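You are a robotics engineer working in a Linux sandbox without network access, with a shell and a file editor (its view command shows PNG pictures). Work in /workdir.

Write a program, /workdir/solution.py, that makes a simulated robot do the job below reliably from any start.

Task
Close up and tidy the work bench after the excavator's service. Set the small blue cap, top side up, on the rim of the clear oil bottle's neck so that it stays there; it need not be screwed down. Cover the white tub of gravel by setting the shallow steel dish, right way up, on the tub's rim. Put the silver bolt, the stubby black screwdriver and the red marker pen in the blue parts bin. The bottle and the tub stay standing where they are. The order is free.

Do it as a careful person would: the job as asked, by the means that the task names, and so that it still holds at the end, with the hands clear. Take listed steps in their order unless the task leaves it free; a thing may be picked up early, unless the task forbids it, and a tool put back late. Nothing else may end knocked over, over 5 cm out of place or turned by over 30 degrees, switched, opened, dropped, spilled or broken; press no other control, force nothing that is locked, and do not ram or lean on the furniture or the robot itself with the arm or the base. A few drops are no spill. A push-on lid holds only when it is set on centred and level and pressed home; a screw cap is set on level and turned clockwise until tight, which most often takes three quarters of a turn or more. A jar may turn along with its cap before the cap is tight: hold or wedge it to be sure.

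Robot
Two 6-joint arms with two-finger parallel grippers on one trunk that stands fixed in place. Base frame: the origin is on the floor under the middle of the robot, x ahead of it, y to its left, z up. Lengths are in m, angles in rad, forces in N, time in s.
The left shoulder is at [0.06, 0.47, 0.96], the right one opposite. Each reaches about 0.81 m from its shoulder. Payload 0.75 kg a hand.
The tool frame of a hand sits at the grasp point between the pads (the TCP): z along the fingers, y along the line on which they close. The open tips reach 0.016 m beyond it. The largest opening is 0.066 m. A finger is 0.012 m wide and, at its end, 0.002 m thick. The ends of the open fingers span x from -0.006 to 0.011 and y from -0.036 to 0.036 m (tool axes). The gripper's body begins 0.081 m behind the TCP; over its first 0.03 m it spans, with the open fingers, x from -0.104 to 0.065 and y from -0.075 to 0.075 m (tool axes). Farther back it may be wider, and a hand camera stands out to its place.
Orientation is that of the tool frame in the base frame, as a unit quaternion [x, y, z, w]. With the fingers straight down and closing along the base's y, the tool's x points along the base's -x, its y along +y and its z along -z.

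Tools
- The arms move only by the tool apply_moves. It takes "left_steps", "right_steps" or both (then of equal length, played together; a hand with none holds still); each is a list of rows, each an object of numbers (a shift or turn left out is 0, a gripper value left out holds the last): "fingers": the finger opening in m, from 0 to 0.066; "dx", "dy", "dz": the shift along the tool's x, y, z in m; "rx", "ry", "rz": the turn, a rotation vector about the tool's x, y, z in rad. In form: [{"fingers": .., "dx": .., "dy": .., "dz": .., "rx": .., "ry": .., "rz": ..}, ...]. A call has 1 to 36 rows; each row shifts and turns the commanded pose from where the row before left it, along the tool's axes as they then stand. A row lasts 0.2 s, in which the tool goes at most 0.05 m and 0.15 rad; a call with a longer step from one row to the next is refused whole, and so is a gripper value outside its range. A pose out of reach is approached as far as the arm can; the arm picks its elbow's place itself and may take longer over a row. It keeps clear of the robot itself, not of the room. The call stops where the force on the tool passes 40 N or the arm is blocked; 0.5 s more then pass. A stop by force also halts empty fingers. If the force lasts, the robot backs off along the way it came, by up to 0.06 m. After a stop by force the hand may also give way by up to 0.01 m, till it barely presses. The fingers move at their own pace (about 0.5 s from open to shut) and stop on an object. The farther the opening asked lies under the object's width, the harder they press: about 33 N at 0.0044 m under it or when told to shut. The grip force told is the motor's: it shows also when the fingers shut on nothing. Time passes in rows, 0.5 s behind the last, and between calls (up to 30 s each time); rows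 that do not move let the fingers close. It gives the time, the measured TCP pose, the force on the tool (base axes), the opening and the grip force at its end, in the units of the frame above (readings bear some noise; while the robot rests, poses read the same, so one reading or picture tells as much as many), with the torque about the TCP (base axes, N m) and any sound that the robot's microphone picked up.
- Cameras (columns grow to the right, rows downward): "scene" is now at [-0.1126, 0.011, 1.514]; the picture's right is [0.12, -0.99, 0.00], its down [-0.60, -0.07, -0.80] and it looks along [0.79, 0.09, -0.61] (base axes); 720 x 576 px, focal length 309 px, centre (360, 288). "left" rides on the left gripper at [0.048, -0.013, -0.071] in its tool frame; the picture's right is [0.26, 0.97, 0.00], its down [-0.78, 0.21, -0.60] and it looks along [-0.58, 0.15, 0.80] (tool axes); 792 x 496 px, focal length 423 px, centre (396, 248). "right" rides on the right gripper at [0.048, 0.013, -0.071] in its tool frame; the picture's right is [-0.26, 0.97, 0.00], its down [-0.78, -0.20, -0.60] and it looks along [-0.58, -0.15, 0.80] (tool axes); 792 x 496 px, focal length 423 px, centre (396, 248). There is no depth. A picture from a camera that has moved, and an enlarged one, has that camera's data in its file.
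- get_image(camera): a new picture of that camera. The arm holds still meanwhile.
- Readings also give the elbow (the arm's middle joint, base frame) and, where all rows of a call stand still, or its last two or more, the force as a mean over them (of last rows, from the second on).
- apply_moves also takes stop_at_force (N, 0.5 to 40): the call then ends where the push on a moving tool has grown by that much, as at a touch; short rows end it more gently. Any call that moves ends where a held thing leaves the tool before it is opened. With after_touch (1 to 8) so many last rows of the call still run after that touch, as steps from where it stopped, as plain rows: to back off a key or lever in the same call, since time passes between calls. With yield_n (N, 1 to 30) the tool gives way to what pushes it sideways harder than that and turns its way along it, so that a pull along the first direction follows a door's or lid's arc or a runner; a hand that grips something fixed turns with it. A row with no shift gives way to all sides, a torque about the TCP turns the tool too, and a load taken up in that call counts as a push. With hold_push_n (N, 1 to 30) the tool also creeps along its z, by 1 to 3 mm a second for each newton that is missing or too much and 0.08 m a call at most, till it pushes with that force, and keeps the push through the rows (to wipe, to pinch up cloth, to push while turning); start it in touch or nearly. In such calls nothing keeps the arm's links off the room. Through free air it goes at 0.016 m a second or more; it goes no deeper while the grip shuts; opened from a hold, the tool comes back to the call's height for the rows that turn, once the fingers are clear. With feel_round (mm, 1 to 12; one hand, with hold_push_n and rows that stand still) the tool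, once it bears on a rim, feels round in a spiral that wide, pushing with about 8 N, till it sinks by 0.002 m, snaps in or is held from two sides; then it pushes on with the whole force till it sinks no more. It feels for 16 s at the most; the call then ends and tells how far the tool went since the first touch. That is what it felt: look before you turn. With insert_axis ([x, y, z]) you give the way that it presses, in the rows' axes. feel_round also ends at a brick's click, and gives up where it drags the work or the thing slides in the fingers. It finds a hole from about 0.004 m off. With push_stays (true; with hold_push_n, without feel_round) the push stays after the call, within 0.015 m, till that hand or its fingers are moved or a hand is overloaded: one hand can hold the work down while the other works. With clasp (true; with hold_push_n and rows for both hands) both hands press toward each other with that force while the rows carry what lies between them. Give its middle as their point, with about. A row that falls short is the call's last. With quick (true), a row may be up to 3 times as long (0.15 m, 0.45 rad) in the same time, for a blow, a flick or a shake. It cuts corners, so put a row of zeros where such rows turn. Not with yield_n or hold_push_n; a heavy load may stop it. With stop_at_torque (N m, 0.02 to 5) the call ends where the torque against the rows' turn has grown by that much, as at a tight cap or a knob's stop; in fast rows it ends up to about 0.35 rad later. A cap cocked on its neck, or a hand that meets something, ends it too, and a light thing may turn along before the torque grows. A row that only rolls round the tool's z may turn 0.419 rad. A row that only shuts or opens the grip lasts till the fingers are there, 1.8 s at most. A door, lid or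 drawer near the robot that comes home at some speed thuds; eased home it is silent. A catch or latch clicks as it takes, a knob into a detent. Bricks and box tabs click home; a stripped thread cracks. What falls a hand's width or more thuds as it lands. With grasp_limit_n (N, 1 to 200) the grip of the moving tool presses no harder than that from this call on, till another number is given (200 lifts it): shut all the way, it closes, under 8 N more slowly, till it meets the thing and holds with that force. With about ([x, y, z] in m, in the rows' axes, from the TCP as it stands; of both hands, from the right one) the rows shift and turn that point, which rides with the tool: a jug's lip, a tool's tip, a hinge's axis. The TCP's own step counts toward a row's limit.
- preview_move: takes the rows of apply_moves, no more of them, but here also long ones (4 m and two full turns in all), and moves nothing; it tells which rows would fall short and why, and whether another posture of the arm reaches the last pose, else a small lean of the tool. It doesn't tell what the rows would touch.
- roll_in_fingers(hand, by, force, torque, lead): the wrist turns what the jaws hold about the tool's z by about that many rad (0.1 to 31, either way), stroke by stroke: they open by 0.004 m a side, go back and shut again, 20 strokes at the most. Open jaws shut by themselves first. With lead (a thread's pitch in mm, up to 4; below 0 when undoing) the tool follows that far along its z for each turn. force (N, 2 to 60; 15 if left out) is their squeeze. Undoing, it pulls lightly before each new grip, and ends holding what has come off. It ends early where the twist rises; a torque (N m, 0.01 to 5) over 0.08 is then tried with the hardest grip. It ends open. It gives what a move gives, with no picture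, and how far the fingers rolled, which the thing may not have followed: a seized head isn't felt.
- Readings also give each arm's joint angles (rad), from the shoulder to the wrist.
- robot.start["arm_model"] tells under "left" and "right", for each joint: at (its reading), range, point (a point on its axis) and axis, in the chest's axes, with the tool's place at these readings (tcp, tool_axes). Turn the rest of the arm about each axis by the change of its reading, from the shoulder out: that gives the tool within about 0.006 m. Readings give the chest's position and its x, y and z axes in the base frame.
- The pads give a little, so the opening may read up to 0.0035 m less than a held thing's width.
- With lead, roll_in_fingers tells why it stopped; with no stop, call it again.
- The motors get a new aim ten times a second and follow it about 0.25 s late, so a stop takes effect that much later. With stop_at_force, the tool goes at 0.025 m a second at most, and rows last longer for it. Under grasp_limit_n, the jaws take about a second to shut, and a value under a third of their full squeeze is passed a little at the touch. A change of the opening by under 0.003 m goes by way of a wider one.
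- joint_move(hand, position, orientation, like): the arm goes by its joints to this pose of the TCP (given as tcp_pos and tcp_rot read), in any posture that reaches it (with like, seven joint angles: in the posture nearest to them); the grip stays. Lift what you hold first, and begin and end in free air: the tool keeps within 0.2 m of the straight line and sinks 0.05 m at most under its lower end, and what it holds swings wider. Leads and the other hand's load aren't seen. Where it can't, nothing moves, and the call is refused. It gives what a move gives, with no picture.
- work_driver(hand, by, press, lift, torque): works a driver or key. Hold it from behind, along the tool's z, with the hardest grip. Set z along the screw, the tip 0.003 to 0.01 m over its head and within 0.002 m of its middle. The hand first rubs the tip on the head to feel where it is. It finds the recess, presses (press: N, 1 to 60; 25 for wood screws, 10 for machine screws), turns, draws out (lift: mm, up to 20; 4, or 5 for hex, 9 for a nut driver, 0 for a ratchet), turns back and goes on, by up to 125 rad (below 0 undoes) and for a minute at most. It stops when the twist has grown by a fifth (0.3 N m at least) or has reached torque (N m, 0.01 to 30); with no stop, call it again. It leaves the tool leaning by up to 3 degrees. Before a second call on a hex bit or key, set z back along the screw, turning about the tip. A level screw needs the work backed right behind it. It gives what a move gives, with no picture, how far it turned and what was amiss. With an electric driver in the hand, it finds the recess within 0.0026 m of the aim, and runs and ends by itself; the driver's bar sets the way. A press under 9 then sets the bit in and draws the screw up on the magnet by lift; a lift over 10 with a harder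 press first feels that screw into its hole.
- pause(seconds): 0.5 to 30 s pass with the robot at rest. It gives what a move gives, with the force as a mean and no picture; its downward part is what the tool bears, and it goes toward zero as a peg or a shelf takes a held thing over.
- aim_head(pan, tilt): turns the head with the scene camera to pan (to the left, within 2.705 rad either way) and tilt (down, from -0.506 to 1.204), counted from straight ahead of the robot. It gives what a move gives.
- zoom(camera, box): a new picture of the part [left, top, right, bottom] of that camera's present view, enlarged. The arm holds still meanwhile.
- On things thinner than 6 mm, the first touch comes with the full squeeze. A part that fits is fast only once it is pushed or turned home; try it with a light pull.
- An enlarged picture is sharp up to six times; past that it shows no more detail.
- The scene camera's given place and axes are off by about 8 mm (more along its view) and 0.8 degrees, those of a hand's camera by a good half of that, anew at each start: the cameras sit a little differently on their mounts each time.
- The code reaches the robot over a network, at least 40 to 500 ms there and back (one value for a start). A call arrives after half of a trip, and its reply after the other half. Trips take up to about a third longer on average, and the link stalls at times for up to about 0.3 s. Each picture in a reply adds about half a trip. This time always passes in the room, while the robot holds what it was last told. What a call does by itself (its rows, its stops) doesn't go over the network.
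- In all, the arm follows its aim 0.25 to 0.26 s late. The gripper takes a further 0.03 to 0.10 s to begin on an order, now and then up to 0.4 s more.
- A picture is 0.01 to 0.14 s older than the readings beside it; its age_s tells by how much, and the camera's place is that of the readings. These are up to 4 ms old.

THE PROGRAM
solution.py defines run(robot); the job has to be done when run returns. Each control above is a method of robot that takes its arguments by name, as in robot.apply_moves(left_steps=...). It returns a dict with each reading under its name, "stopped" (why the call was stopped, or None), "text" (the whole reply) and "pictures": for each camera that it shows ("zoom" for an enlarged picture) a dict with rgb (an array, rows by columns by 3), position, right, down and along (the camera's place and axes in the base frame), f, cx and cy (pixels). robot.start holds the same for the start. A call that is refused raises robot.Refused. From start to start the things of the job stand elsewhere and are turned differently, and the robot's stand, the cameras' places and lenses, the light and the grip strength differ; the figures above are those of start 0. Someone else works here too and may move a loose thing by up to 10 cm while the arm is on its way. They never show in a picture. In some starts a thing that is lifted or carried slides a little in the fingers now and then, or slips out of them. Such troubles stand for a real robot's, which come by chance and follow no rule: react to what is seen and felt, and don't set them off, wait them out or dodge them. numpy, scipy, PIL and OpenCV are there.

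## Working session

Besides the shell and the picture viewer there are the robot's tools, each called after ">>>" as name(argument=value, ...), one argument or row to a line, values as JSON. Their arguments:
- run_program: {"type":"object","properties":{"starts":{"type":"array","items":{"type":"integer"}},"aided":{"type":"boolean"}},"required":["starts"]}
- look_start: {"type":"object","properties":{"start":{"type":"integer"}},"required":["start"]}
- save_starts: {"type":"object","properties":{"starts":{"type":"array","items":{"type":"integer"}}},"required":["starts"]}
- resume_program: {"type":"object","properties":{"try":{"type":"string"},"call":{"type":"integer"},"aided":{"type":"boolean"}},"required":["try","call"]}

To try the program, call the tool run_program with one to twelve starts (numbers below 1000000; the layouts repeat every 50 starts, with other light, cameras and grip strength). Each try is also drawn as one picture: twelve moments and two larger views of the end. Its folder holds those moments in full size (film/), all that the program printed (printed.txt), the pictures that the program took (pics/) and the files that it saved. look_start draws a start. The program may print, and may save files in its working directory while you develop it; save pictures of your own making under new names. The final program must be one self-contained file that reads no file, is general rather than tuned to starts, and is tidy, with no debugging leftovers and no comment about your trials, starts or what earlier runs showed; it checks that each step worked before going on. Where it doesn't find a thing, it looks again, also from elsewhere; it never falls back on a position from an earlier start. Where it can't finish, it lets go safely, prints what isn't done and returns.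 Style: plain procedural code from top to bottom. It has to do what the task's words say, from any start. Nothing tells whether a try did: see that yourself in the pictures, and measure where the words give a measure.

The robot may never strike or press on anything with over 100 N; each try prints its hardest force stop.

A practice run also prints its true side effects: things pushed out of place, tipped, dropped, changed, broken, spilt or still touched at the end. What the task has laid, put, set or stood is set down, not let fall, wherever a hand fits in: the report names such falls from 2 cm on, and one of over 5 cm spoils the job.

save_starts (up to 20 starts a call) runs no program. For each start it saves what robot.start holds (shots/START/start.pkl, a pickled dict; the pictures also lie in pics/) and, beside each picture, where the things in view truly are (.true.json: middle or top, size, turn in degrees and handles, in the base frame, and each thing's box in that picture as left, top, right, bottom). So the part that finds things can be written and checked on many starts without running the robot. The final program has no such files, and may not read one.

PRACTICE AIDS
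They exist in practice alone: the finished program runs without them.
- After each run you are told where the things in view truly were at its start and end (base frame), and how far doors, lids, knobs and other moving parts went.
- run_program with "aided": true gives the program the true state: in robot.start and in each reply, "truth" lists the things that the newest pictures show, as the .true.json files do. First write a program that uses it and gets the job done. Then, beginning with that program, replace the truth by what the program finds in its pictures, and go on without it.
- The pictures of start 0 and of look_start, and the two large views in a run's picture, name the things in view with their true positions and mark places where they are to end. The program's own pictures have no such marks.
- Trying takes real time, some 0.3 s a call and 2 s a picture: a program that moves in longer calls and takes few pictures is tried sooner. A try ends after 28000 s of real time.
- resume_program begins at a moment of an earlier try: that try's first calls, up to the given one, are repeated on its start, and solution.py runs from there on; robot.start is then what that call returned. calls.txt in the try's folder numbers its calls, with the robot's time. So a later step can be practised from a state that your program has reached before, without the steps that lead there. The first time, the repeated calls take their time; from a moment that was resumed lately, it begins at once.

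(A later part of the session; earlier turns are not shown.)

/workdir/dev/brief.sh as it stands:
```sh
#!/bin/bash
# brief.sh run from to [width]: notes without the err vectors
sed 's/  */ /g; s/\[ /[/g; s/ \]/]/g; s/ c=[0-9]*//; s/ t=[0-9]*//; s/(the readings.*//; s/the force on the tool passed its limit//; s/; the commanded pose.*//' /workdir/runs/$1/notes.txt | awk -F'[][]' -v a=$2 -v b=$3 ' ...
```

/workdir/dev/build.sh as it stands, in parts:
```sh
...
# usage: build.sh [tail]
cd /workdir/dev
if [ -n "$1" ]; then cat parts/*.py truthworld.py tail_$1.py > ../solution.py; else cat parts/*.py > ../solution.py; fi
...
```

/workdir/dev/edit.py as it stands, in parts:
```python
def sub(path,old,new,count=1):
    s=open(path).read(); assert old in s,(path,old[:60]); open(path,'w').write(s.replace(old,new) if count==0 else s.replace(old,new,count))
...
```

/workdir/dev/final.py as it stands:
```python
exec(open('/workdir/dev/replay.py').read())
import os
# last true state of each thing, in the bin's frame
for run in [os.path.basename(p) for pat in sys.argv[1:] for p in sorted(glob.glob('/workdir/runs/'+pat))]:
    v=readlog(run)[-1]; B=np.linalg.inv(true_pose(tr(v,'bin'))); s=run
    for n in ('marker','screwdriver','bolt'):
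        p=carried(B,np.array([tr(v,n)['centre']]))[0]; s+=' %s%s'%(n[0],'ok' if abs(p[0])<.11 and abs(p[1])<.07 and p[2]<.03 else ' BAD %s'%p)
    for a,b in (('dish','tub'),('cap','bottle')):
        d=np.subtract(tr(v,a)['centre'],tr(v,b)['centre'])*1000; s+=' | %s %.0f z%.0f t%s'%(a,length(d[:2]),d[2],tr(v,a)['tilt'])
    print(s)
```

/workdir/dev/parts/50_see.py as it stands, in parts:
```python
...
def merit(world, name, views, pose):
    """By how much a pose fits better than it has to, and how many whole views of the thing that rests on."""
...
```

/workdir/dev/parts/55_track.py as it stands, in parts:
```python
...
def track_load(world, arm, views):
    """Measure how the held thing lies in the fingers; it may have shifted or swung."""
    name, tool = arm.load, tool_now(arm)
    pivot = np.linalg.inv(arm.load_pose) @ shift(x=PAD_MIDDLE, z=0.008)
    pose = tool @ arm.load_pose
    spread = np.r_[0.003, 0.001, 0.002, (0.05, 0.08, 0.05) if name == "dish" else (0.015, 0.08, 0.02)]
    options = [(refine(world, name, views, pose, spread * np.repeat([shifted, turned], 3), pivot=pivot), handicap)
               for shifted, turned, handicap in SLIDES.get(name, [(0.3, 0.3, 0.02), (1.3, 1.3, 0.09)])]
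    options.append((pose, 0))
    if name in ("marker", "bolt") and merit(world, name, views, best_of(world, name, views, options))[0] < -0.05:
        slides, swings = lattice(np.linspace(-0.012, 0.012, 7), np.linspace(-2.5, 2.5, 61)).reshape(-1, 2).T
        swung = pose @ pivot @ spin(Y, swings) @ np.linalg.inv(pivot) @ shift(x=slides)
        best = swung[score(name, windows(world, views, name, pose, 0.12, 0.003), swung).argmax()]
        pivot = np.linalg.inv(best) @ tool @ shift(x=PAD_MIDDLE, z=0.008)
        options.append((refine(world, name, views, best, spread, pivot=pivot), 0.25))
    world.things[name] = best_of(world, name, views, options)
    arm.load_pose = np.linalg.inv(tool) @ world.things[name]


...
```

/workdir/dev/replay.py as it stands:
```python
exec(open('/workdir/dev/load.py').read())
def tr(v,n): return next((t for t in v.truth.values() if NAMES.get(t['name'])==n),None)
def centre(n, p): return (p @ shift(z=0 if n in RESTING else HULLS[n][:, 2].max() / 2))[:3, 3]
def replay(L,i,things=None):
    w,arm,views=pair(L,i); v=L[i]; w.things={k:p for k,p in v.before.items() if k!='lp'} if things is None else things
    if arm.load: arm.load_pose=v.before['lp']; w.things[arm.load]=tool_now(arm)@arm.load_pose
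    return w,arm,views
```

```bash
cd /workdir/runs; grep -E "look.* moved [0-9.]+mm ([2-9][0-9]|1[0-9][0-9])d" */notes.txt | grep -E "\| (marker|bolt) [^|]*mm ([2-9][0-9]|1[0-9][0-9])d" | sed 's/  */ /g; s/\[ /[/g; s/ \]/]/g; s/ c=[0-9]*//; s/ t=[0-9]*//; s/.notes.txt//; s/tcp.*gap/gap/; s/| bin[^|]*//' | grep -v -E "gap (19|2[0-9]|6[0-9])\." | cut -c1-170 | head; echo; grep -E "look.*gap (1[3-8]|[7-9])\..*\| (marker|bolt) [^|]*tilt ([4-9][0-9]|1[0-9][0-9])" */notes.txt | sed 's/  */ /g; s/\[ /[/g; s/ \]/]/g; s/ c=[0-9]*//; s/ t=[0-9]*//; s/.notes.txt//; s/tcp.*gap/gap/; s/| bin[^|]*//' | cut -c1-150 | head -20
```

```text
016_start9:[155] look 69 gap 8.4 | bolt 0.11/0.4 -0.00/0.2 moved 4.1mm 29d err [4.1 4. 1.3] z 926 tilt 23 
017_start17:[240] look 103 gap 8.5 | bolt 0.31/0.5 0.00/0.0 moved 15.6mm 20d err [7.4 -8.6 -14.1] z 929 tilt 65 
017_start19:[226] look 95 gap 32.0 | bolt 0.21/0.5 0.20/0.9 moved 15.5mm 152d err [9.1 -2.6 -1.7] z 909 tilt 0 
034_start138:[145] look 61 gap 8.3 | bolt 0.21/0.8 0.00/0.0 moved 13.4mm 43d err [-4.7 -8. -15.5] z 929 tilt 0 
039_start183:[152] look 67 gap 31.4 | bolt 0.14/0.4 0.05/0.2 moved 25.0mm 155d err [4.9 -16.5 0.3] z 912 tilt 60 
040_start107:[59] look 21 gap 8.4 | bolt 0.24/0.4 -0.04/0.2 moved 6.0mm 147d err [6.1 0.3 3.1] z 926 tilt 1 

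016_start9:[152] look 67 gap 8.4 | bolt -0.00/0.3 0.05/0.4 moved 3.2mm 2d err [2.1 0.6 -0.4] z 1059 tilt 42 
017_start17:[220] look 91 gap 18.8 | bolt 0.14/0.7 0.12/0.4 moved 11.2mm 1d err [-0.2 -7.2 -0.7] z 908 tilt 60 
017_start17:[223] look 93 gap 18.8 | bolt 0.20/0.9 0.13/0.4 moved 4.3mm 4d err [1.7 -3.3 -0.7] z 908 tilt 60 
017_start17:[226] look 95 gap 18.8 | bolt 0.21/1.0 0.20/0.5 moved 0.6mm 0d err [1.4 -2.8 -0.7] z 908 tilt 60 
017_start17:[229] look 97 gap 18.8 | bolt 0.22/0.9 0.20/0.4 moved 0.3mm 1d err [1.7 -2.9 -0.7] z 908 tilt 60 
017_start17:[234] look 99 gap 8.4 | bolt 0.20/0.5 0.08/0.4 moved 0.8mm 7d err [3.2 -3.8 -0.8] z 928 tilt 58 
017_start17:[237] look 101 gap 8.3 | bolt 0.17/0.5 0.12/0.3 moved 1.2mm 1d err [4.1 -3.7 0.4] z 1065 tilt 41 
017_start17:[240] look 103 gap 8.5 | bolt 0.31/0.5 0.00/0.0 moved 15.6mm 20d err [7.4 -8.6 -14.1] z 929 tilt 65 
017_start17:[247] look 105 gap 8.5 | bolt 0.22/0.5 -0.04/0.1 moved 0.7mm 1d err [14.2 1.6 -11.4] z 952 tilt 59 
017_start17:[250] look 107 gap 8.5 | bolt 0.25/0.5 -0.00/0.1 moved 0.0mm 0d err [13.8 1.9 -10.7] z 949 tilt 55 
017_start2:[86] look 35 gap 15.9 | marker 0.01/0.1 0.20/0.8 moved 1.4mm 1d err [-5.1 0.2 1.3] z 1059 tilt 82 
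017_start2:[90] look 37 gap 15.9 | marker 0.05/0.1 0.01/0.0 moved 0.0mm 0d err [-4.5 -1. 0.8] z 941 tilt 49 
017_start21:[101] look 37 gap 16.9 | marker 0.10/0.2 0.17/0.7 moved 0.6mm 0d err [-6.9 2. -0.1] z 929 tilt 54 
017_start21:[105] look 39 gap 16.9 | marker 0.09/0.2 0.09/0.7 moved 2.7mm 3d err [-3.3 4.5 -0.1] z 1039 tilt 45 
017_start21:[108] look 41 gap 16.9 | marker -0.03/0.2 0.00/0.0 moved 0.0mm 0d err [-2.1 4.1 -0.8] z 922 tilt 54 
025_start61:[152] look 55 gap 18.9 | marker 0.04/0.2 0.05/0.5 moved 1.5mm 1d err [3.1 -3.8 -0.3] z 919 tilt 168 
025_start66:[62] look 23 gap 16.7 | marker 0.12/0.2 0.24/0.6 moved 0.6mm 0d err [-9.7 7.3 0.8] z 930 tilt 144 
025_start66:[65] look 25 gap 16.7 | marker 0.12/0.2 0.17/0.7 moved 2.7mm 1d err [-5.2 9.6 1.3] z 1039 tilt 159 
025_start66:[68] look 27 gap 16.7 | marker -0.02/0.2 -0.02/0.4 moved 1.1mm 2d err [-5.4 10.3 1.9] z 920 tilt 148 
026_start53:[144] look 57 gap 8.3 | bolt 0.06/0.4 0.03/0.0 moved 0.6mm 1d err [-0.4 -2.9 -0.7] z 934 tilt 55 
```

```bash
cd /workdir/dev; python - <<'E'
import sys; sys.path.insert(0,'/workdir/dev')
from edit import sub, between
sub('parts/55_track.py','if name in ("marker", "bolt") and merit(world, name, views, best_of','if name == "marker" and merit(world, name, views, best_of',1)
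E
./build.sh log
```

```text
1685 ../solution.py
```

>>> run_program(
  starts=[200,201,203,205,207,210,212,214,217,220,224,229],
  aided=true,
)

```text
start 200: the program ran to its end; ended at 541 s after 269 calls; force stops 0; side effects: none; picture: runs/041_start200/film.png
truly, at the start (base frame, m): lid middle [0.54, -0.4, 0.908], turned -90.0 degrees; bottle of hydraulic oil middle [0.448, -0.296, 0.994], turned 173.0 degrees; steel parts dish middle [0.652, 0.054, 0.921], turned -89.0 degrees; tub of model gravel middle [0.409, -0.094, 0.943], turned -33.0 degrees; marker pen middle [0.444, 0.399, 0.909], turned 176.0 degrees; parts bin middle [0.457, 0.252, 0.962], turned 91.0 degrees; stubby screwdriver middle [0.472, 0.115, 0.916], turned -47.0 degrees; bolt middle [0.413, 0.034, 0.909], turned 6.0 degrees; kitchen scale tare button middle [0.634, 0.455, 0.919], slid to -0.0 (shut 0.0, open 0.002)
truly, at the end (base frame, m): lid middle [0.448, -0.296, 1.086], turned -141.0 degrees; bottle of hydraulic oil middle [0.448, -0.296, 0.994], turned 173.0 degrees; steel parts dish middle [0.41, -0.092, 0.996], turned -120.0 degrees; tub of model gravel middle [0.409, -0.094, 0.943], turned -33.0 degrees; marker pen middle [0.45, 0.251, 0.913], turned -72.0 degrees; parts bin middle [0.457, 0.252, 0.962], turned 91.0 degrees; stubby screwdriver middle [0.508, 0.267, 0.92], turned 85.0 degrees
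truly, parts that move: kitchen scale tare button slides from 0 (shut) to 2 (open) mm: -0 at the start, -0 to -0 on the way, -0 at the end; left bench drawer slides from 0 (shut) to 340 (open) mm: 0 at the start, 0 to 0 on the way, 0 at the end; charger start key slides from 0 (shut) to 2 (open) mm: -0 at the start, -0 to -0 on the way, -0 at the end; right bench drawer slides from 0 (shut) to 340 (open) mm: 0 at the start, 0 to 0 on the way, 0 at the end; oil flow dial turns from -120 (shut) to 120 (open) degrees: 0 at the start, 0 to 0 on the way, 0 at the end; transmitter power switch slides from -12 (shut) to 0 (open) mm: -0 at the start, -0 to -0 on the way, -0 at the end; right stick turns from 0 (shut) to 25 (open) degrees: 0 at the start, 0 to 0 on the way, 0 at the end; right stick sideways turns from 0 (shut) to 25 (open) degrees: -0 at the start, -0 to -0 on the way, -0 at the end
[48 t=113 c=40] Setback: the marker is not where it was expected.
[269 t=539 c=136] end: real 1180 views 111

start 201: the program ran to its end; ended at 420 s after 205 calls; force stops 0; side effects: none; picture: runs/041_start201/film.png
truly, at the start (base frame, m): lid middle [0.49, -0.45, 0.908], turned -90.0 degrees; bottle of hydraulic oil middle [0.603, -0.368, 0.994], turned 33.0 degrees; steel parts dish middle [0.581, 0.005, 0.921], turned 115.0 degrees; tub of model gravel middle [0.408, -0.178, 0.943], turned -103.0 degrees; marker pen middle [0.365, 0.429, 0.909], turned -33.0 degrees; parts bin middle [0.434, 0.236, 0.962], turned 77.0 degrees; stubby screwdriver middle [0.339, 0.068, 0.916], turned -106.0 degrees; bolt middle [0.415, -0.063, 0.909], turned -122.0 degrees; kitchen scale tare button middle [0.584, 0.405, 0.919], slid to -0.0 (shut 0.0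, open 0.002); right bench drawer middle [0.468, -0.32, 0.789], slid to 0.0 (shut 0.0, open 0.34); kitchen scale middle [0.67, 0.46, 0.909], turned -90.0 degrees
truly, at the end (base frame, m): lid middle [0.603, -0.368, 1.086], turned -96.0 degrees; bottle of hydraulic oil middle [0.603, -0.368, 0.994], turned 33.0 degrees; steel parts dish middle [0.411, -0.18, 0.996], turned 60.0 degrees; tub of model gravel middle [0.408, -0.178, 0.943], turned -103.0 degrees; marker pen middle [0.432, 0.236, 0.913], turned 50.0 degrees; parts bin middle [0.434, 0.236, 0.962], turned 77.0 degrees; stubby screwdriver middle [0.487, 0.217, 0.92], turned 79.0 degrees; bolt middle [0.395, 0.274, 0.913], turned 82.0 degrees; right bench drawer middle [0.468, -0.32, 0.789], slid to 0.0 (shut 0.0, open 0.34)
truly, parts that move: kitchen scale tare button slides from 0 (shut) to 2 (open) mm: -0 at the start, -0 to -0 on the way, -0 at the end; right bench drawer slides from 0 (shut) to 340 (open) mm: 0 at the start, 0 to 0 on the way, 0 at the end; left bench drawer slides from 0 (shut) to 340 (open) mm: 0 at the start, 0 to 0 on the way, 0 at the end; charger start key slides from 0 (shut) to 2 (open) mm: -0 at the start, -0 to -0 on the way, -0 at the end; oil flow dial turns from -120 (shut) to 120 (open) degrees: 0 at the start, 0 to 0 on the way, 0 at the end; right stick turns from 0 (shut) to 25 (open) degrees: 0 at the start, 0 to 0 on the way, 0 at the end; right stick sideways turns from 0 (shut) to 25 (open) degrees: -0 at the start, -0 to -0 on the way, -0 at the end; right track lever turns from 0 (shut) to 25 (open) degrees: 0 at the start, 0 to 0 on the way, 0 at the end
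[205 t=418 c=125] end: real 1007 views 91

start 203: the program ran to its end; ended at 446 s after 196 calls; force stops 0; side effects: none; picture: runs/041_start203/film.png
truly, at the start (base frame, m): lid middle [0.44, -0.4, 0.908], turned -90.0 degrees; bottle of hydraulic oil middle [0.532, -0.3, 0.994], turned 35.0 degrees; steel parts dish middle [0.52, 0.06, 0.921], turned -90.0 degrees; tub of model gravel middle [0.493, -0.106, 0.943], turned -25.0 degrees; marker pen middle [0.428, 0.427, 0.909], turned -103.0 degrees; parts bin middle [0.388, 0.248, 0.962], turned 94.0 degrees; stubby screwdriver middle [0.365, 0.046, 0.916], turned 59.0 degrees; bolt middle [0.304, -0.029, 0.909], turned 178.0 degrees; kitchen scale tare button middle [0.534, 0.455, 0.919], slid to -0.0 (shut 0.0, open 0.002); kitchen scale middle [0.62, 0.51, 0.909], turned -90.0 degrees; left bench drawer middle [0.418, 0.315, 0.789], slid to 0.0 (shut 0.0, open 0.34); right bench drawer middle [0.418, -0.27, 0.789], slid to 0.0 (shut 0.0, open 0.34)
truly, at the end (base frame, m): lid middle [0.532, -0.3, 1.086], turned -120.0 degrees; bottle of hydraulic oil middle [0.532, -0.3, 0.994], turned 35.0 degrees; steel parts dish middle [0.495, -0.105, 0.996], turned -94.0 degrees; tub of model gravel middle [0.493, -0.106, 0.943], turned -25.0 degrees; marker pen middle [0.399, 0.249, 0.913], turned -68.0 degrees; parts bin middle [0.388, 0.248, 0.962], turned 94.0 degrees; stubby screwdriver middle [0.356, 0.243, 0.92], turned 92.0 degrees; bolt middle [0.437, 0.279, 0.913], turned -87.0 degrees; kitchen scale middle [0.62, 0.51, 0.909], turned -90.0 degrees; left bench drawer middle [0.418, 0.315, 0.789], slid to 0.0 (shut 0.0, open 0.34); right bench drawer middle [0.418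, -0.27, 0.789], slid to 0.0 (shut 0.0, open 0.34)
truly, parts that move: kitchen scale tare button slides from 0 (shut) to 2 (open) mm: -0 at the start, -0 to -0 on the way, -0 at the end; left bench drawer slides from 0 (shut) to 340 (open) mm: 0 at the start, 0 to 0 on the way, 0 at the end; right bench drawer slides from 0 (shut) to 340 (open) mm: 0 at the start, 0 to 0 on the way, 0 at the end; charger start key slides from 0 (shut) to 2 (open) mm: -0 at the start, -0 to -0 on the way, -0 at the end; oil flow dial turns from -120 (shut) to 120 (open) degrees: 0 at the start, 0 to 0 on the way, 0 at the end; transmitter power switch slides from -12 (shut) to 0 (open) mm: -0 at the start, -0 to -0 on the way, -0 at the end; left stick turns from 0 (shut) to 25 (open) degrees: 0 at the start, 0 to 0 on the way, 0 at the end; right stick turns from 0 (shut) to 25 (open) degrees: 0 at the start, 0 to 0 on the way, 0 at the end
[196 t=442 c=140] end: real 1046 views 91

start 205: the program ran to its end; ended at 470 s after 233 calls; force stops 0; side effects: none; picture: runs/041_start205/film.png
truly, at the start (base frame, m): bottle of hydraulic oil middle [0.42, -0.379, 0.994], turned 154.0 degrees; steel parts dish middle [0.62, 0.01, 0.921], turned -90.0 degrees; tub of model gravel middle [0.58, -0.171, 0.943], turned -50.0 degrees; marker pen middle [0.416, 0.358, 0.909], turned -174.0 degrees; parts bin middle [0.576, 0.228, 0.962], turned -87.0 degrees; stubby screwdriver middle [0.474, 0.091, 0.916], turned -165.0 degrees; bolt middle [0.467, -0.014, 0.909], turned -100.0 degrees; kitchen scale tare button middle [0.634, 0.405, 0.919], slid to -0.0 (shut 0.0, open 0.002)
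truly, at the end (base frame, m): lid middle [0.42, -0.379, 1.086], turned 126.0 degrees; bottle of hydraulic oil middle [0.42, -0.379, 0.994], turned 154.0 degrees; steel parts dish middle [0.583, -0.172, 0.996], turned -71.0 degrees; tub of model gravel middle [0.58, -0.171, 0.943], turned -50.0 degrees; marker pen middle [0.535, 0.226, 0.913], turned -88.0 degrees; parts bin middle [0.576, 0.228, 0.962], turned -87.0 degrees; stubby screwdriver middle [0.615, 0.223, 0.92], turned 94.0 degrees; bolt middle [0.581, 0.251, 0.913], turned 81.0 degrees
truly, parts that move: kitchen scale tare button slides from 0 (shut) to 2 (open) mm: -0 at the start, -0 to -0 on the way, -0 at the end; left bench drawer slides from 0 (shut) to 340 (open) mm: 0 at the start, 0 to 0 on the way, 0 at the end; charger start key slides from 0 (shut) to 2 (open) mm: -0 at the start, -0 to -0 on the way, -0 at the end; right bench drawer slides from 0 (shut) to 340 (open) mm: 0 at the start, 0 to 0 on the way, 0 at the end; oil flow dial turns from -120 (shut) to 120 (open) degrees: 0 at the start, 0 to 0 on the way, 0 at the end; transmitter power switch slides from -12 (shut) to 0 (open) mm: -0 at the start, -0 to -0 on the way, -0 at the end; right stick turns from 0 (shut) to 25 (open) degrees: 0 at the start, 0 to 0 on the way, 0 at the end; right stick sideways turns from 0 (shut) to 25 (open) degrees: -0 at the start, -0 to -0 on the way, -0 at the end
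[233 t=469 c=141] end: real 1170 views 100

start 207: the program ran to its end; ended at 469 s after 205 calls; force stops 0; side effects: none; picture: runs/041_start207/film.png
truly, at the start (base frame, m): lid middle [0.44, -0.4, 0.908], turned -90.0 degrees; bottle of hydraulic oil middle [0.38, -0.22, 0.994], turned 8.0 degrees; steel parts dish middle [0.51, 0.06, 0.921], turned -90.0 degrees; tub of model gravel middle [0.493, -0.089, 0.943], turned -4.0 degrees; marker pen middle [0.418, 0.507, 0.909], turned -143.0 degrees; parts bin middle [0.435, 0.292, 0.962], turned -88.0 degrees; stubby screwdriver middle [0.29, 0.123, 0.916], turned 110.0 degrees; bolt middle [0.331, -0.051, 0.909], turned -138.0 degrees; kitchen scale tare button middle [0.534, 0.455, 0.919], slid to -0.0 (shut 0.0, open 0.002); kitchen scale middle [0.62, 0.51, 0.909], turned -90.0 degrees; left bench drawer middle [0.418, 0.315, 0.789], slid to 0.0 (shut 0.0, open 0.34); right bench drawer middle [0.418, -0.27, 0.789], slid to 0.0 (shut 0.0, open 0.34)
truly, at the end (base frame, m): lid middle [0.38, -0.22, 1.086], turned 97.0 degrees; bottle of hydraulic oil middle [0.38, -0.22, 0.994], turned 8.0 degrees; steel parts dish middle [0.493, -0.092, 0.996], turned -125.0 degrees; tub of model gravel middle [0.493, -0.089, 0.943], turned -4.0 degrees; marker pen middle [0.405, 0.29, 0.913], turned -68.0 degrees; parts bin middle [0.435, 0.292, 0.962], turned -88.0 degrees; stubby screwdriver middle [0.457, 0.292, 0.92], turned -86.0 degrees; bolt middle [0.37, 0.262, 0.913], turned -93.0 degrees; kitchen scale middle [0.62, 0.51, 0.909], turned -90.0 degrees; left bench drawer middle [0.418, 0.315, 0.789], slid to 0.0 (shut 0.0, open 0.34); right bench drawer middle [0.418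, -0.27, 0.789], slid to 0.0 (shut 0.0, open 0.34)
truly, parts that move: kitchen scale tare button slides from 0 (shut) to 2 (open) mm: -0 at the start, -0 to -0 on the way, -0 at the end; left bench drawer slides from 0 (shut) to 340 (open) mm: 0 at the start, 0 to 0 on the way, 0 at the end; right bench drawer slides from 0 (shut) to 340 (open) mm: 0 at the start, 0 to 0 on the way, 0 at the end; charger start key slides from 0 (shut) to 2 (open) mm: -0 at the start, -0 to -0 on the way, -0 at the end; oil flow dial turns from -120 (shut) to 120 (open) degrees: 0 at the start, 0 to 0 on the way, 0 at the end; transmitter power switch slides from -12 (shut) to 0 (open) mm: -0 at the start, -0 to -0 on the way, -0 at the end; left stick turns from 0 (shut) to 25 (open) degrees: 0 at the start, 0 to 0 on the way, 0 at the end; left stick sideways turns from 0 (shut) to 25 (open) degrees: -0 at the start, -0 to -0 on the way, -0 at the end
[205 t=466 c=139] end: real 1157 views 90

start 210: the program ran to its end; ended at 469 s after 202 calls; force stops 0; side effects: none; picture: runs/041_start210/film.png
truly, at the start (base frame, m): lid middle [0.44, -0.4, 0.908], turned -90.0 degrees; bottle of hydraulic oil middle [0.335, -0.212, 0.994], turned 82.0 degrees; steel parts dish middle [0.525, 0.064, 0.921], turned -8.0 degrees; tub of model gravel middle [0.49, -0.13, 0.943], turned -80.0 degrees; marker pen middle [0.33, 0.498, 0.909], turned 151.0 degrees; parts bin middle [0.538, 0.304, 0.962], turned 89.0 degrees; stubby screwdriver middle [0.351, 0.079, 0.916], turned -160.0 degrees; bolt middle [0.335, -0.051, 0.909], turned -90.0 degrees; kitchen scale tare button middle [0.534, 0.455, 0.919], slid to -0.0 (shut 0.0, open 0.002); kitchen scale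 middle [0.62, 0.51, 0.909], turned -90.0 degrees; left bench drawer middle [0.418, 0.315, 0.789], slid to 0.0 (shut 0.0, open 0.34); right bench drawer middle [0.418, -0.27, 0.789], slid to 0.0 (shut 0.0, open 0.34)
truly, at the end (base frame, m): lid middle [0.335, -0.212, 1.086], turned 144.0 degrees; bottle of hydraulic oil middle [0.335, -0.212, 0.994], turned 82.0 degrees; steel parts dish middle [0.487, -0.131, 0.996], turned -62.0 degrees; tub of model gravel middle [0.49, -0.13, 0.943], turned -80.0 degrees; marker pen middle [0.531, 0.304, 0.913], turned 112.0 degrees; parts bin middle [0.538, 0.304, 0.962], turned 89.0 degrees; stubby screwdriver middle [0.585, 0.308, 0.92], turned -96.0 degrees; bolt middle [0.477, 0.325, 0.912], turned 93.0 degrees; kitchen scale middle [0.62, 0.51, 0.909], turned -90.0 degrees; left bench drawer middle [0.418, 0.315, 0.789], slid to 0.0 (shut 0.0, open 0.34); right bench drawer middle [0.418, -0.27, 0.789], slid to 0.0 (shut 0.0, open 0.34)
truly, parts that move: kitchen scale tare button slides from 0 (shut) to 2 (open) mm: -0 at the start, -0 to -0 on the way, -0 at the end; left bench drawer slides from 0 (shut) to 340 (open) mm: 0 at the start, 0 to 0 on the way, 0 at the end; right bench drawer slides from 0 (shut) to 340 (open) mm: 0 at the start, 0 to 0 on the way, 0 at the end; charger start key slides from 0 (shut) to 2 (open) mm: -0 at the start, -0 to -0 on the way, -0 at the end; oil flow dial turns from -120 (shut) to 120 (open) degrees: 0 at the start, 0 to 0 on the way, 0 at the end; transmitter power switch slides from -12 (shut) to 0 (open) mm: -0 at the start, -0 to -0 on the way, -0 at the end; left stick turns from 0 (shut) to 25 (open) degrees: 0 at the start, 0 to 0 on the way, 0 at the end; left stick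 sideways turns from 0 (shut) to 25 (open) degrees: -0 at the start, -0 to -0 on the way, -0 at the end
[202 t=466 c=116] end: real 1083 views 89

start 212: the program ran to its end; ended at 713 s after 349 calls; force stops 0; side effects: none; picture: runs/041_start212/film.png
truly, at the start (base frame, m): lid middle [0.49, -0.45, 0.908], turned -90.0 degrees; bottle of hydraulic oil middle [0.422, -0.384, 0.994], turned 9.0 degrees; steel parts dish middle [0.57, 0.01, 0.921], turned -90.0 degrees; tub of model gravel middle [0.441, -0.163, 0.943], turned -58.0 degrees; marker pen middle [0.392, 0.414, 0.909], turned 55.0 degrees; parts bin middle [0.511, 0.234, 0.962], turned -99.0 degrees; stubby screwdriver middle [0.344, 0.089, 0.916], turned -169.0 degrees; bolt middle [0.403, -0.042, 0.909], turned 172.0 degrees; kitchen scale tare button middle [0.584, 0.405, 0.919], slid to -0.0 (shut 0.0, open 0.002); right bench drawer middle [0.468, -0.32, 0.789], slid to 0.0 (shut 0.0, open 0.34); kitchen scale middle [0.67, 0.46, 0.909], turned -90.0 degrees
truly, at the end (base frame, m): lid middle [0.422, -0.384, 1.086], turned -153.0 degrees; bottle of hydraulic oil middle [0.422, -0.384, 0.994], turned 9.0 degrees; steel parts dish middle [0.44, -0.164, 0.996], turned -71.0 degrees; tub of model gravel middle [0.441, -0.163, 0.943], turned -58.0 degrees; marker pen middle [0.502, 0.233, 0.914], turned 55.0 degrees; parts bin middle [0.511, 0.234, 0.962], turned -99.0 degrees; stubby screwdriver middle [0.464, 0.248, 0.92], turned -104.0 degrees; bolt middle [0.565, 0.249, 0.913], turned -110.0 degrees; right bench drawer middle [0.468, -0.32, 0.789], slid to 0.0 (shut 0.0, open 0.34)
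truly, parts that move: kitchen scale tare button slides from 0 (shut) to 2 (open) mm: -0 at the start, -0 to -0 on the way, -0 at the end; right bench drawer slides from 0 (shut) to 340 (open) mm: 0 at the start, 0 to 0 on the way, 0 at the end; left bench drawer slides from 0 (shut) to 340 (open) mm: 0 at the start, 0 to 0 on the way, 0 at the end; charger start key slides from 0 (shut) to 2 (open) mm: -0 at the start, -0 to -0 on the way, -0 at the end; oil flow dial turns from -120 (shut) to 120 (open) degrees: 0 at the start, 0 to 0 on the way, 0 at the end; right stick turns from 0 (shut) to 25 (open) degrees: 0 at the start, 0 to 0 on the way, 0 at the end; right stick sideways turns from 0 (shut) to 25 (open) degrees: -0 at the start, -0 to -0 on the way, -0 at the end; left stick sideways turns from 0 (shut) to 25 (open) degrees: -0 at the start, -0 to -0 on the way, -0 at the end
[60 t=142 c=54] Setback: the left arm was stopped: stopped in row 11 (left hand): the held thing left the tool; the commanded pose is now the measured one.
[162 t=349 c=106] Setback: the left arm was stopped: stopped in row 3 (left hand): the held thing left the tool; the commanded pose is now the measured one.
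[209 t=449 c=127] Setback: the left arm was stopped: stopped in row 3 (left hand): the held thing left the tool; the commanded pose is now the measured one.
[349 t=710 c=179] end: real 1585 views 141

start 214: the program ran to its end; ended at 365 s after 200 calls; force stops 0; side effects: none; picture: runs/041_start214/film.png
truly, at the start (base frame, m): lid middle [0.54, -0.3, 0.908], turned -90.0 degrees; bottle of hydraulic oil middle [0.452, -0.133, 0.994], turned -70.0 degrees; steel parts dish middle [0.62, 0.16, 0.921], turned -90.0 degrees; tub of model gravel middle [0.566, -0.004, 0.943], turned -78.0 degrees; marker pen middle [0.438, 0.493, 0.909], turned -175.0 degrees; parts bin middle [0.536, 0.349, 0.962], turned -79.0 degrees; stubby screwdriver middle [0.441, 0.163, 0.916], turned 85.0 degrees; bolt middle [0.438, -0.024, 0.909], turned 145.0 degrees
truly, at the end (base frame, m): lid middle [0.452, -0.133, 1.086], turned -81.0 degrees; bottle of hydraulic oil middle [0.452, -0.133, 0.994], turned -70.0 degrees; steel parts dish middle [0.567, -0.004, 0.996], turned -146.0 degrees; tub of model gravel middle [0.566, -0.004, 0.943], turned -78.0 degrees; marker pen middle [0.511, 0.346, 0.913], turned 102.0 degrees; parts bin middle [0.536, 0.349, 0.962], turned -79.0 degrees; stubby screwdriver middle [0.57, 0.355, 0.92], turned -79.0 degrees; left bench drawer middle [0.518, 0.415, 0.789], slid to 0.0 (shut 0.0, open 0.34)
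truly, parts that move: left bench drawer slides from 0 (shut) to 340 (open) mm: 0 at the start, 0 to 0 on the way, 0 at the end; kitchen scale tare button slides from 0 (shut) to 2 (open) mm: -0 at the start, -0 to -0 on the way, -0 at the end; right bench drawer slides from 0 (shut) to 340 (open) mm: 0 at the start, 0 to 0 on the way, 0 at the end; oil flow dial turns from -120 (shut) to 120 (open) degrees: 0 at the start, 0 to 0 on the way, 0 at the end; charger start key slides from 0 (shut) to 2 (open) mm: -0 at the start, -0 to -0 on the way, -0 at the end; transmitter power switch slides from -12 (shut) to 0 (open) mm: -0 at the start, -0 to -0 on the way, -0 at the end; right stick turns from 0 (shut) to 25 (open) degrees: 0 at the start, 0 to 0 on the way, 0 at the end; right stick sideways turns from 0 (shut) to 25 (open) degrees: -0 at the start, -0 to -0 on the way, -0 at the end
[200 t=364 c=120] end: real 955 views 92

start 217: the program ran to its end; ended at 548 s after 264 calls; force stops 0; side effects: none; picture: runs/041_start217/film.png
truly, at the start (base frame, m): lid middle [0.54, -0.45, 0.908], turned -90.0 degrees; bottle of hydraulic oil middle [0.58, -0.314, 0.994], turned -116.0 degrees; steel parts dish middle [0.607, -0.01, 0.921], turned -79.0 degrees; tub of model gravel middle [0.533, -0.187, 0.943], turned 170.0 degrees; marker pen middle [0.412, 0.393, 0.909], turned 106.0 degrees; parts bin middle [0.626, 0.239, 0.962], turned -76.0 degrees; stubby screwdriver middle [0.381, 0.054, 0.916], turned -83.0 degrees; bolt middle [0.374, -0.138, 0.909], turned -102.0 degrees; kitchen scale tare button middle [0.634, 0.405, 0.919], slid to -0.0 (shut 0.0, open 0.002)
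truly, at the end (base frame, m): lid middle [0.58, -0.314, 1.086], turned -124.0 degrees; bottle of hydraulic oil middle [0.58, -0.314, 0.994], turned -115.0 degrees; steel parts dish middle [0.535, -0.19, 0.996], turned -71.0 degrees; tub of model gravel middle [0.533, -0.187, 0.943], turned 170.0 degrees; marker pen middle [0.606, 0.236, 0.913], turned -119.0 degrees; parts bin middle [0.625, 0.241, 0.962], turned -76.0 degrees; stubby screwdriver middle [0.656, 0.228, 0.92], turned 79.0 degrees
truly, parts that move: kitchen scale tare button slides from 0 (shut) to 2 (open) mm: -0 at the start, -0 to -0 on the way, -0 at the end; left bench drawer slides from 0 (shut) to 340 (open) mm: 0 at the start, 0 to 0 on the way, 0 at the end; right bench drawer slides from 0 (shut) to 340 (open) mm: 0 at the start, 0 to 0 on the way, 0 at the end; charger start key slides from 0 (shut) to 2 (open) mm: -0 at the start, -0 to -0 on the way, -0 at the end; oil flow dial turns from -120 (shut) to 120 (open) degrees: 0 at the start, 0 to 0 on the way, 0 at the end; right stick turns from 0 (shut) to 25 (open) degrees: 0 at the start, 0 to 0 on the way, 0 at the end; right stick sideways turns from 0 (shut) to 25 (open) degrees: -0 at the start, -0 to -0 on the way, -0 at the end; right track lever turns from 0 (shut) to 25 (open) degrees: 0 at the start, 0 to 0 on the way, 0 at the end
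[264 t=547 c=179] end: real 1251 views 115

start 220: the program ran to its end; ended at 487 s after 199 calls; force stops 0; side effects: none; picture: runs/041_start220/film.png
truly, at the start (base frame, m): lid middle [0.44, -0.4, 0.908], turned -90.0 degrees; bottle of hydraulic oil middle [0.311, -0.164, 0.994], turned -169.0 degrees; steel parts dish middle [0.548, 0.055, 0.921], turned -92.0 degrees; tub of model gravel middle [0.483, -0.199, 0.943], turned 114.0 degrees; marker pen middle [0.435, 0.514, 0.909], turned 57.0 degrees; parts bin middle [0.463, 0.275, 0.962], turned 76.0 degrees; stubby screwdriver middle [0.296, -0.022, 0.916], turned -136.0 degrees; bolt middle [0.392, 0.014, 0.909], turned 50.0 degrees; kitchen scale tare button middle [0.534, 0.455, 0.919], slid to -0.0 (shut 0.0, open 0.002); kitchen scale middle [0.62, 0.51, 0.909], turned -90.0 degrees; left bench drawer middle [0.418, 0.315, 0.789], slid to 0.0 (shut 0.0, open 0.34); right bench drawer middle [0.418, -0.27, 0.789], slid to 0.0 (shut 0.0, open 0.34)
truly, at the end (base frame, m): lid middle [0.311, -0.164, 1.086], turned -26.0 degrees; bottle of hydraulic oil middle [0.311, -0.164, 0.994], turned -169.0 degrees; steel parts dish middle [0.485, -0.2, 0.996], turned -63.0 degrees; tub of model gravel middle [0.483, -0.199, 0.943], turned 114.0 degrees; marker pen middle [0.481, 0.27, 0.913], turned -78.0 degrees; parts bin middle [0.463, 0.275, 0.962], turned 76.0 degrees; stubby screwdriver middle [0.442, 0.278, 0.92], turned 65.0 degrees; bolt middle [0.528, 0.283, 0.912], turned -102.0 degrees; kitchen scale middle [0.62, 0.51, 0.909], turned -90.0 degrees; left bench drawer middle [0.418, 0.315, 0.789], slid to 0.0 (shut 0.0, open 0.34); right bench drawer middle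 [0.418, -0.27, 0.789], slid to 0.0 (shut 0.0, open 0.34)
truly, parts that move: kitchen scale tare button slides from 0 (shut) to 2 (open) mm: -0 at the start, -0 to -0 on the way, -0 at the end; left bench drawer slides from 0 (shut) to 340 (open) mm: 0 at the start, 0 to 0 on the way, 0 at the end; right bench drawer slides from 0 (shut) to 340 (open) mm: 0 at the start, 0 to 0 on the way, 0 at the end; charger start key slides from 0 (shut) to 2 (open) mm: -0 at the start, -0 to -0 on the way, -0 at the end; oil flow dial turns from -120 (shut) to 120 (open) degrees: 0 at the start, 0 to 0 on the way, 0 at the end; transmitter power switch slides from -12 (shut) to 0 (open) mm: -0 at the start, -0 to -0 on the way, -0 at the end; left stick turns from 0 (shut) to 25 (open) degrees: 0 at the start, 0 to 0 on the way, 0 at the end; left stick sideways turns from 0 (shut) to 25 (open) degrees: -0 at the start, -0 to -0 on the way, -0 at the end
[199 t=483 c=137] end: real 1119 views 89

start 224: the program ran to its end; ended at 481 s after 204 calls; force stops 0; side effects: none; picture: runs/041_start224/film.png
truly, at the start (base frame, m): lid middle [0.49, -0.45, 0.908], turned -90.0 degrees; bottle of hydraulic oil middle [0.568, -0.29, 0.994], turned 27.0 degrees; steel parts dish middle [0.57, 0.01, 0.921], turned -90.0 degrees; tub of model gravel middle [0.435, -0.173, 0.943], turned 175.0 degrees; marker pen middle [0.366, 0.447, 0.909], turned 99.0 degrees; parts bin middle [0.51, 0.21, 0.962], turned -90.0 degrees; stubby screwdriver middle [0.337, 0.143, 0.916], turned 104.0 degrees; bolt middle [0.32, 0.028, 0.909], turned 67.0 degrees; kitchen scale tare button middle [0.584, 0.405, 0.919], slid to -0.0 (shut 0.0, open 0.002); right bench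 drawer middle [0.468, -0.32, 0.789], slid to 0.0 (shut 0.0, open 0.34); kitchen scale middle [0.67, 0.46, 0.909], turned -90.0 degrees
truly, at the end (base frame, m): lid middle [0.568, -0.29, 1.086], turned -131.0 degrees; bottle of hydraulic oil middle [0.568, -0.29, 0.994], turned 27.0 degrees; steel parts dish middle [0.436, -0.175, 0.996], turned -121.0 degrees; tub of model gravel middle [0.435, -0.173, 0.943], turned 175.0 degrees; marker pen middle [0.502, 0.21, 0.913], turned -115.0 degrees; parts bin middle [0.51, 0.21, 0.962], turned -90.0 degrees; stubby screwdriver middle [0.544, 0.216, 0.92], turned 90.0 degrees; bolt middle [0.461, 0.232, 0.913], turned -90.0 degrees; right bench drawer middle [0.468, -0.32, 0.789], slid to 0.0 (shut 0.0, open 0.34)
truly, parts that move: kitchen scale tare button slides from 0 (shut) to 2 (open) mm: -0 at the start, -0 to -0 on the way, -0 at the end; right bench drawer slides from 0 (shut) to 340 (open) mm: 0 at the start, 0 to 0 on the way, 0 at the end; left bench drawer slides from 0 (shut) to 340 (open) mm: 0 at the start, 0 to 0 on the way, 0 at the end; charger start key slides from 0 (shut) to 2 (open) mm: -0 at the start, -0 to -0 on the way, -0 at the end; oil flow dial turns from -120 (shut) to 120 (open) degrees: 0 at the start, 0 to 0 on the way, 0 at the end; right stick turns from 0 (shut) to 25 (open) degrees: 0 at the start, 0 to 0 on the way, 0 at the end; right stick sideways turns from 0 (shut) to 25 (open) degrees: -0 at the start, -0 to -0 on the way, -0 at the end; right track lever turns from 0 (shut) to 25 (open) degrees: 0 at the start, 0 to 0 on the way, 0 at the end
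[204 t=477 c=129] end: real 1074 views 92

start 229: the program ran to its end; ended at 454 s after 227 calls; force stops 0; side effects: none; picture: runs/041_start229/film.png
truly, at the start (base frame, m): lid middle [0.54, -0.4, 0.908], turned -90.0 degrees; bottle of hydraulic oil middle [0.447, -0.356, 0.994], turned 113.0 degrees; steel parts dish middle [0.62, 0.06, 0.921], turned -90.0 degrees; tub of model gravel middle [0.594, -0.213, 0.943], turned 115.0 degrees; marker pen middle [0.456, 0.46, 0.909], turned -67.0 degrees; parts bin middle [0.604, 0.263, 0.962], turned -100.0 degrees; stubby screwdriver middle [0.385, 0.152, 0.916], turned 178.0 degrees; bolt middle [0.412, 0.014, 0.909], turned 59.0 degrees; kitchen scale tare button middle [0.634, 0.455, 0.919], slid to -0.0 (shut 0.0, open 0.002)
truly, at the end (base frame, m): lid middle [0.447, -0.356, 1.086], turned 54.0 degrees; bottle of hydraulic oil middle [0.447, -0.356, 0.994], turned 113.0 degrees; steel parts dish middle [0.596, -0.212, 0.996], turned -156.0 degrees; tub of model gravel middle [0.594, -0.213, 0.943], turned 115.0 degrees; marker pen middle [0.579, 0.268, 0.913], turned -72.0 degrees; parts bin middle [0.604, 0.263, 0.962], turned -100.0 degrees; stubby screwdriver middle [0.633, 0.262, 0.92], turned -107.0 degrees
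truly, parts that move: kitchen scale tare button slides from 0 (shut) to 2 (open) mm: -0 at the start, -0 to -0 on the way, -0 at the end; left bench drawer slides from 0 (shut) to 340 (open) mm: 0 at the start, 0 to 0 on the way, 0 at the end; right bench drawer slides from 0 (shut) to 340 (open) mm: 0 at the start, 0 to 0 on the way, 0 at the end; charger start key slides from 0 (shut) to 2 (open) mm: -0 at the start, -0 to -0 on the way, -0 at the end; oil flow dial turns from -120 (shut) to 120 (open) degrees: 0 at the start, 0 to 0 on the way, 0 at the end; right stick turns from 0 (shut) to 25 (open) degrees: 0 at the start, 0 to 0 on the way, 0 at the end; right stick sideways turns from 0 (shut) to 25 (open) degrees: -0 at the start, -0 to -0 on the way, -0 at the end; right track lever turns from 0 (shut) to 25 (open) degrees: 0 at the start, 0 to 0 on the way, 0 at the end
[227 t=452 c=137] end: real 1115 views 103
```

```bash
cd /workdir/dev; python final.py '041*' | cut -c1-200; ./brief.sh 041_start212 40 349 150 | grep -v "settle\|fingers\|look" 
```

```text
041_start200 mok sok bok | dish 2 z53 t0 | cap 0 z92 t0
041_start201 mok sok bok | dish 4 z53 t0 | cap 0 z92 t0
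041_start203 mok sok bok | dish 2 z53 t0 | cap 0 z92 t0
041_start205 mok sok bok | dish 3 z53 t0 | cap 0 z92 t0
041_start207 mok sok bok | dish 3 z53 t0 | cap 0 z92 t0
041_start210 mok sok bok | dish 3 z53 t0 | cap 0 z92 t0
041_start212 mok sok bok | dish 1 z53 t0 | cap 0 z92 t0
041_start214 mok sok bok | dish 1 z53 t0 | cap 0 z92 t0
041_start217 mok sok bok | dish 4 z53 t0 | cap 0 z92 t0
041_start220 mok sok bok | dish 2 z53 t0 | cap 0 z92 t0
041_start224 mok sok bok | dish 2 z53 t0 | cap 0 z92 t0
041_start229 mok sok bok | dish 2 z53 t0 | cap 0 z92 t0
[41] search bin 1.47/6.2 err [7.5 -3.5 0.5] z 962 tilt 0
[41] search tub 2.55/6.8 err [5.3 -3.3 -0.5] z 943 tilt 0
[41] search dish 1.52/6.3 err [5.6 -4.1 0.] z 921 tilt 0
[41] search bottle 0.50/3.8 err [3.3 -2.9 0.] z 994 tilt 0
[41] search cap 0.57/2.7 err [3.4 -3.1 0.] z 908 tilt 0
[41] search marker 0.92/3.9 err [7. -3.5 0.] z 909 tilt 0
[41] search screwdriver 1.03/5.4 err [6.5 -2.8 -3.] z 916 tilt 0
[41] search bolt 0.77/4.1 err [5.5 -3.8 -1.7] z 909 tilt 0
[41] PLAN marker left bin g0 cost 2.21 worst 0.94 lean 8.00
[60] TEXT stopped in row 11 (left hand): the held thing left the tool
[60] Setback: the left arm was stopped: stopped in row 11 (left hand): the held thing left the tool
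[91] stock set() {'marker': False, 'screwdriver': False, 'bolt': False, 'dish': False, 'cap': False}
[91] PLAN marker left bin g0 cost 2.28 worst 0.94 lean 4.00
[119] PLAN screwdriver left bin g0 cost 1.07 worst 0.70 lean 18.00
[149] PLAN bolt left bin g0 cost 1.69 worst 0.74 lean 25.00
[162] TEXT stopped in row 3 (left hand): the held thing left the tool
[162] Setback: the left arm was stopped: stopped in row 3 (left hand): the held thing left the tool
[193] stock set() {'marker': True, 'screwdriver': True, 'bolt': False, 'dish': False, 'cap': False}
[193] PLAN bolt left bin g0 cost 2.52 worst 0.66 lean 26.00
[209] TEXT stopped in row 3 (left hand): the held thing left the tool
[209] Setback: the left arm was stopped: stopped in row 3 (left hand): the held thing left the tool
[240] stock set() {'marker': True, 'screwdriver': True, 'bolt': False, 'dish': False, 'cap': False}
[240] PLAN bolt left bin g0 cost 2.22 worst 0.85 lean 28.00
[268] PLAN dish right tub g0 cost 0.87 worst 0.50 lean 40.00
[298] PLAN cap right bottle g0 cost 0.03 worst 0.16 lean 15.00
[349] stock set() {'marker': True, 'screwdriver': True, 'bolt': True, 'dish': True, 'cap': True}
[349] end: real 1585 views 141
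```

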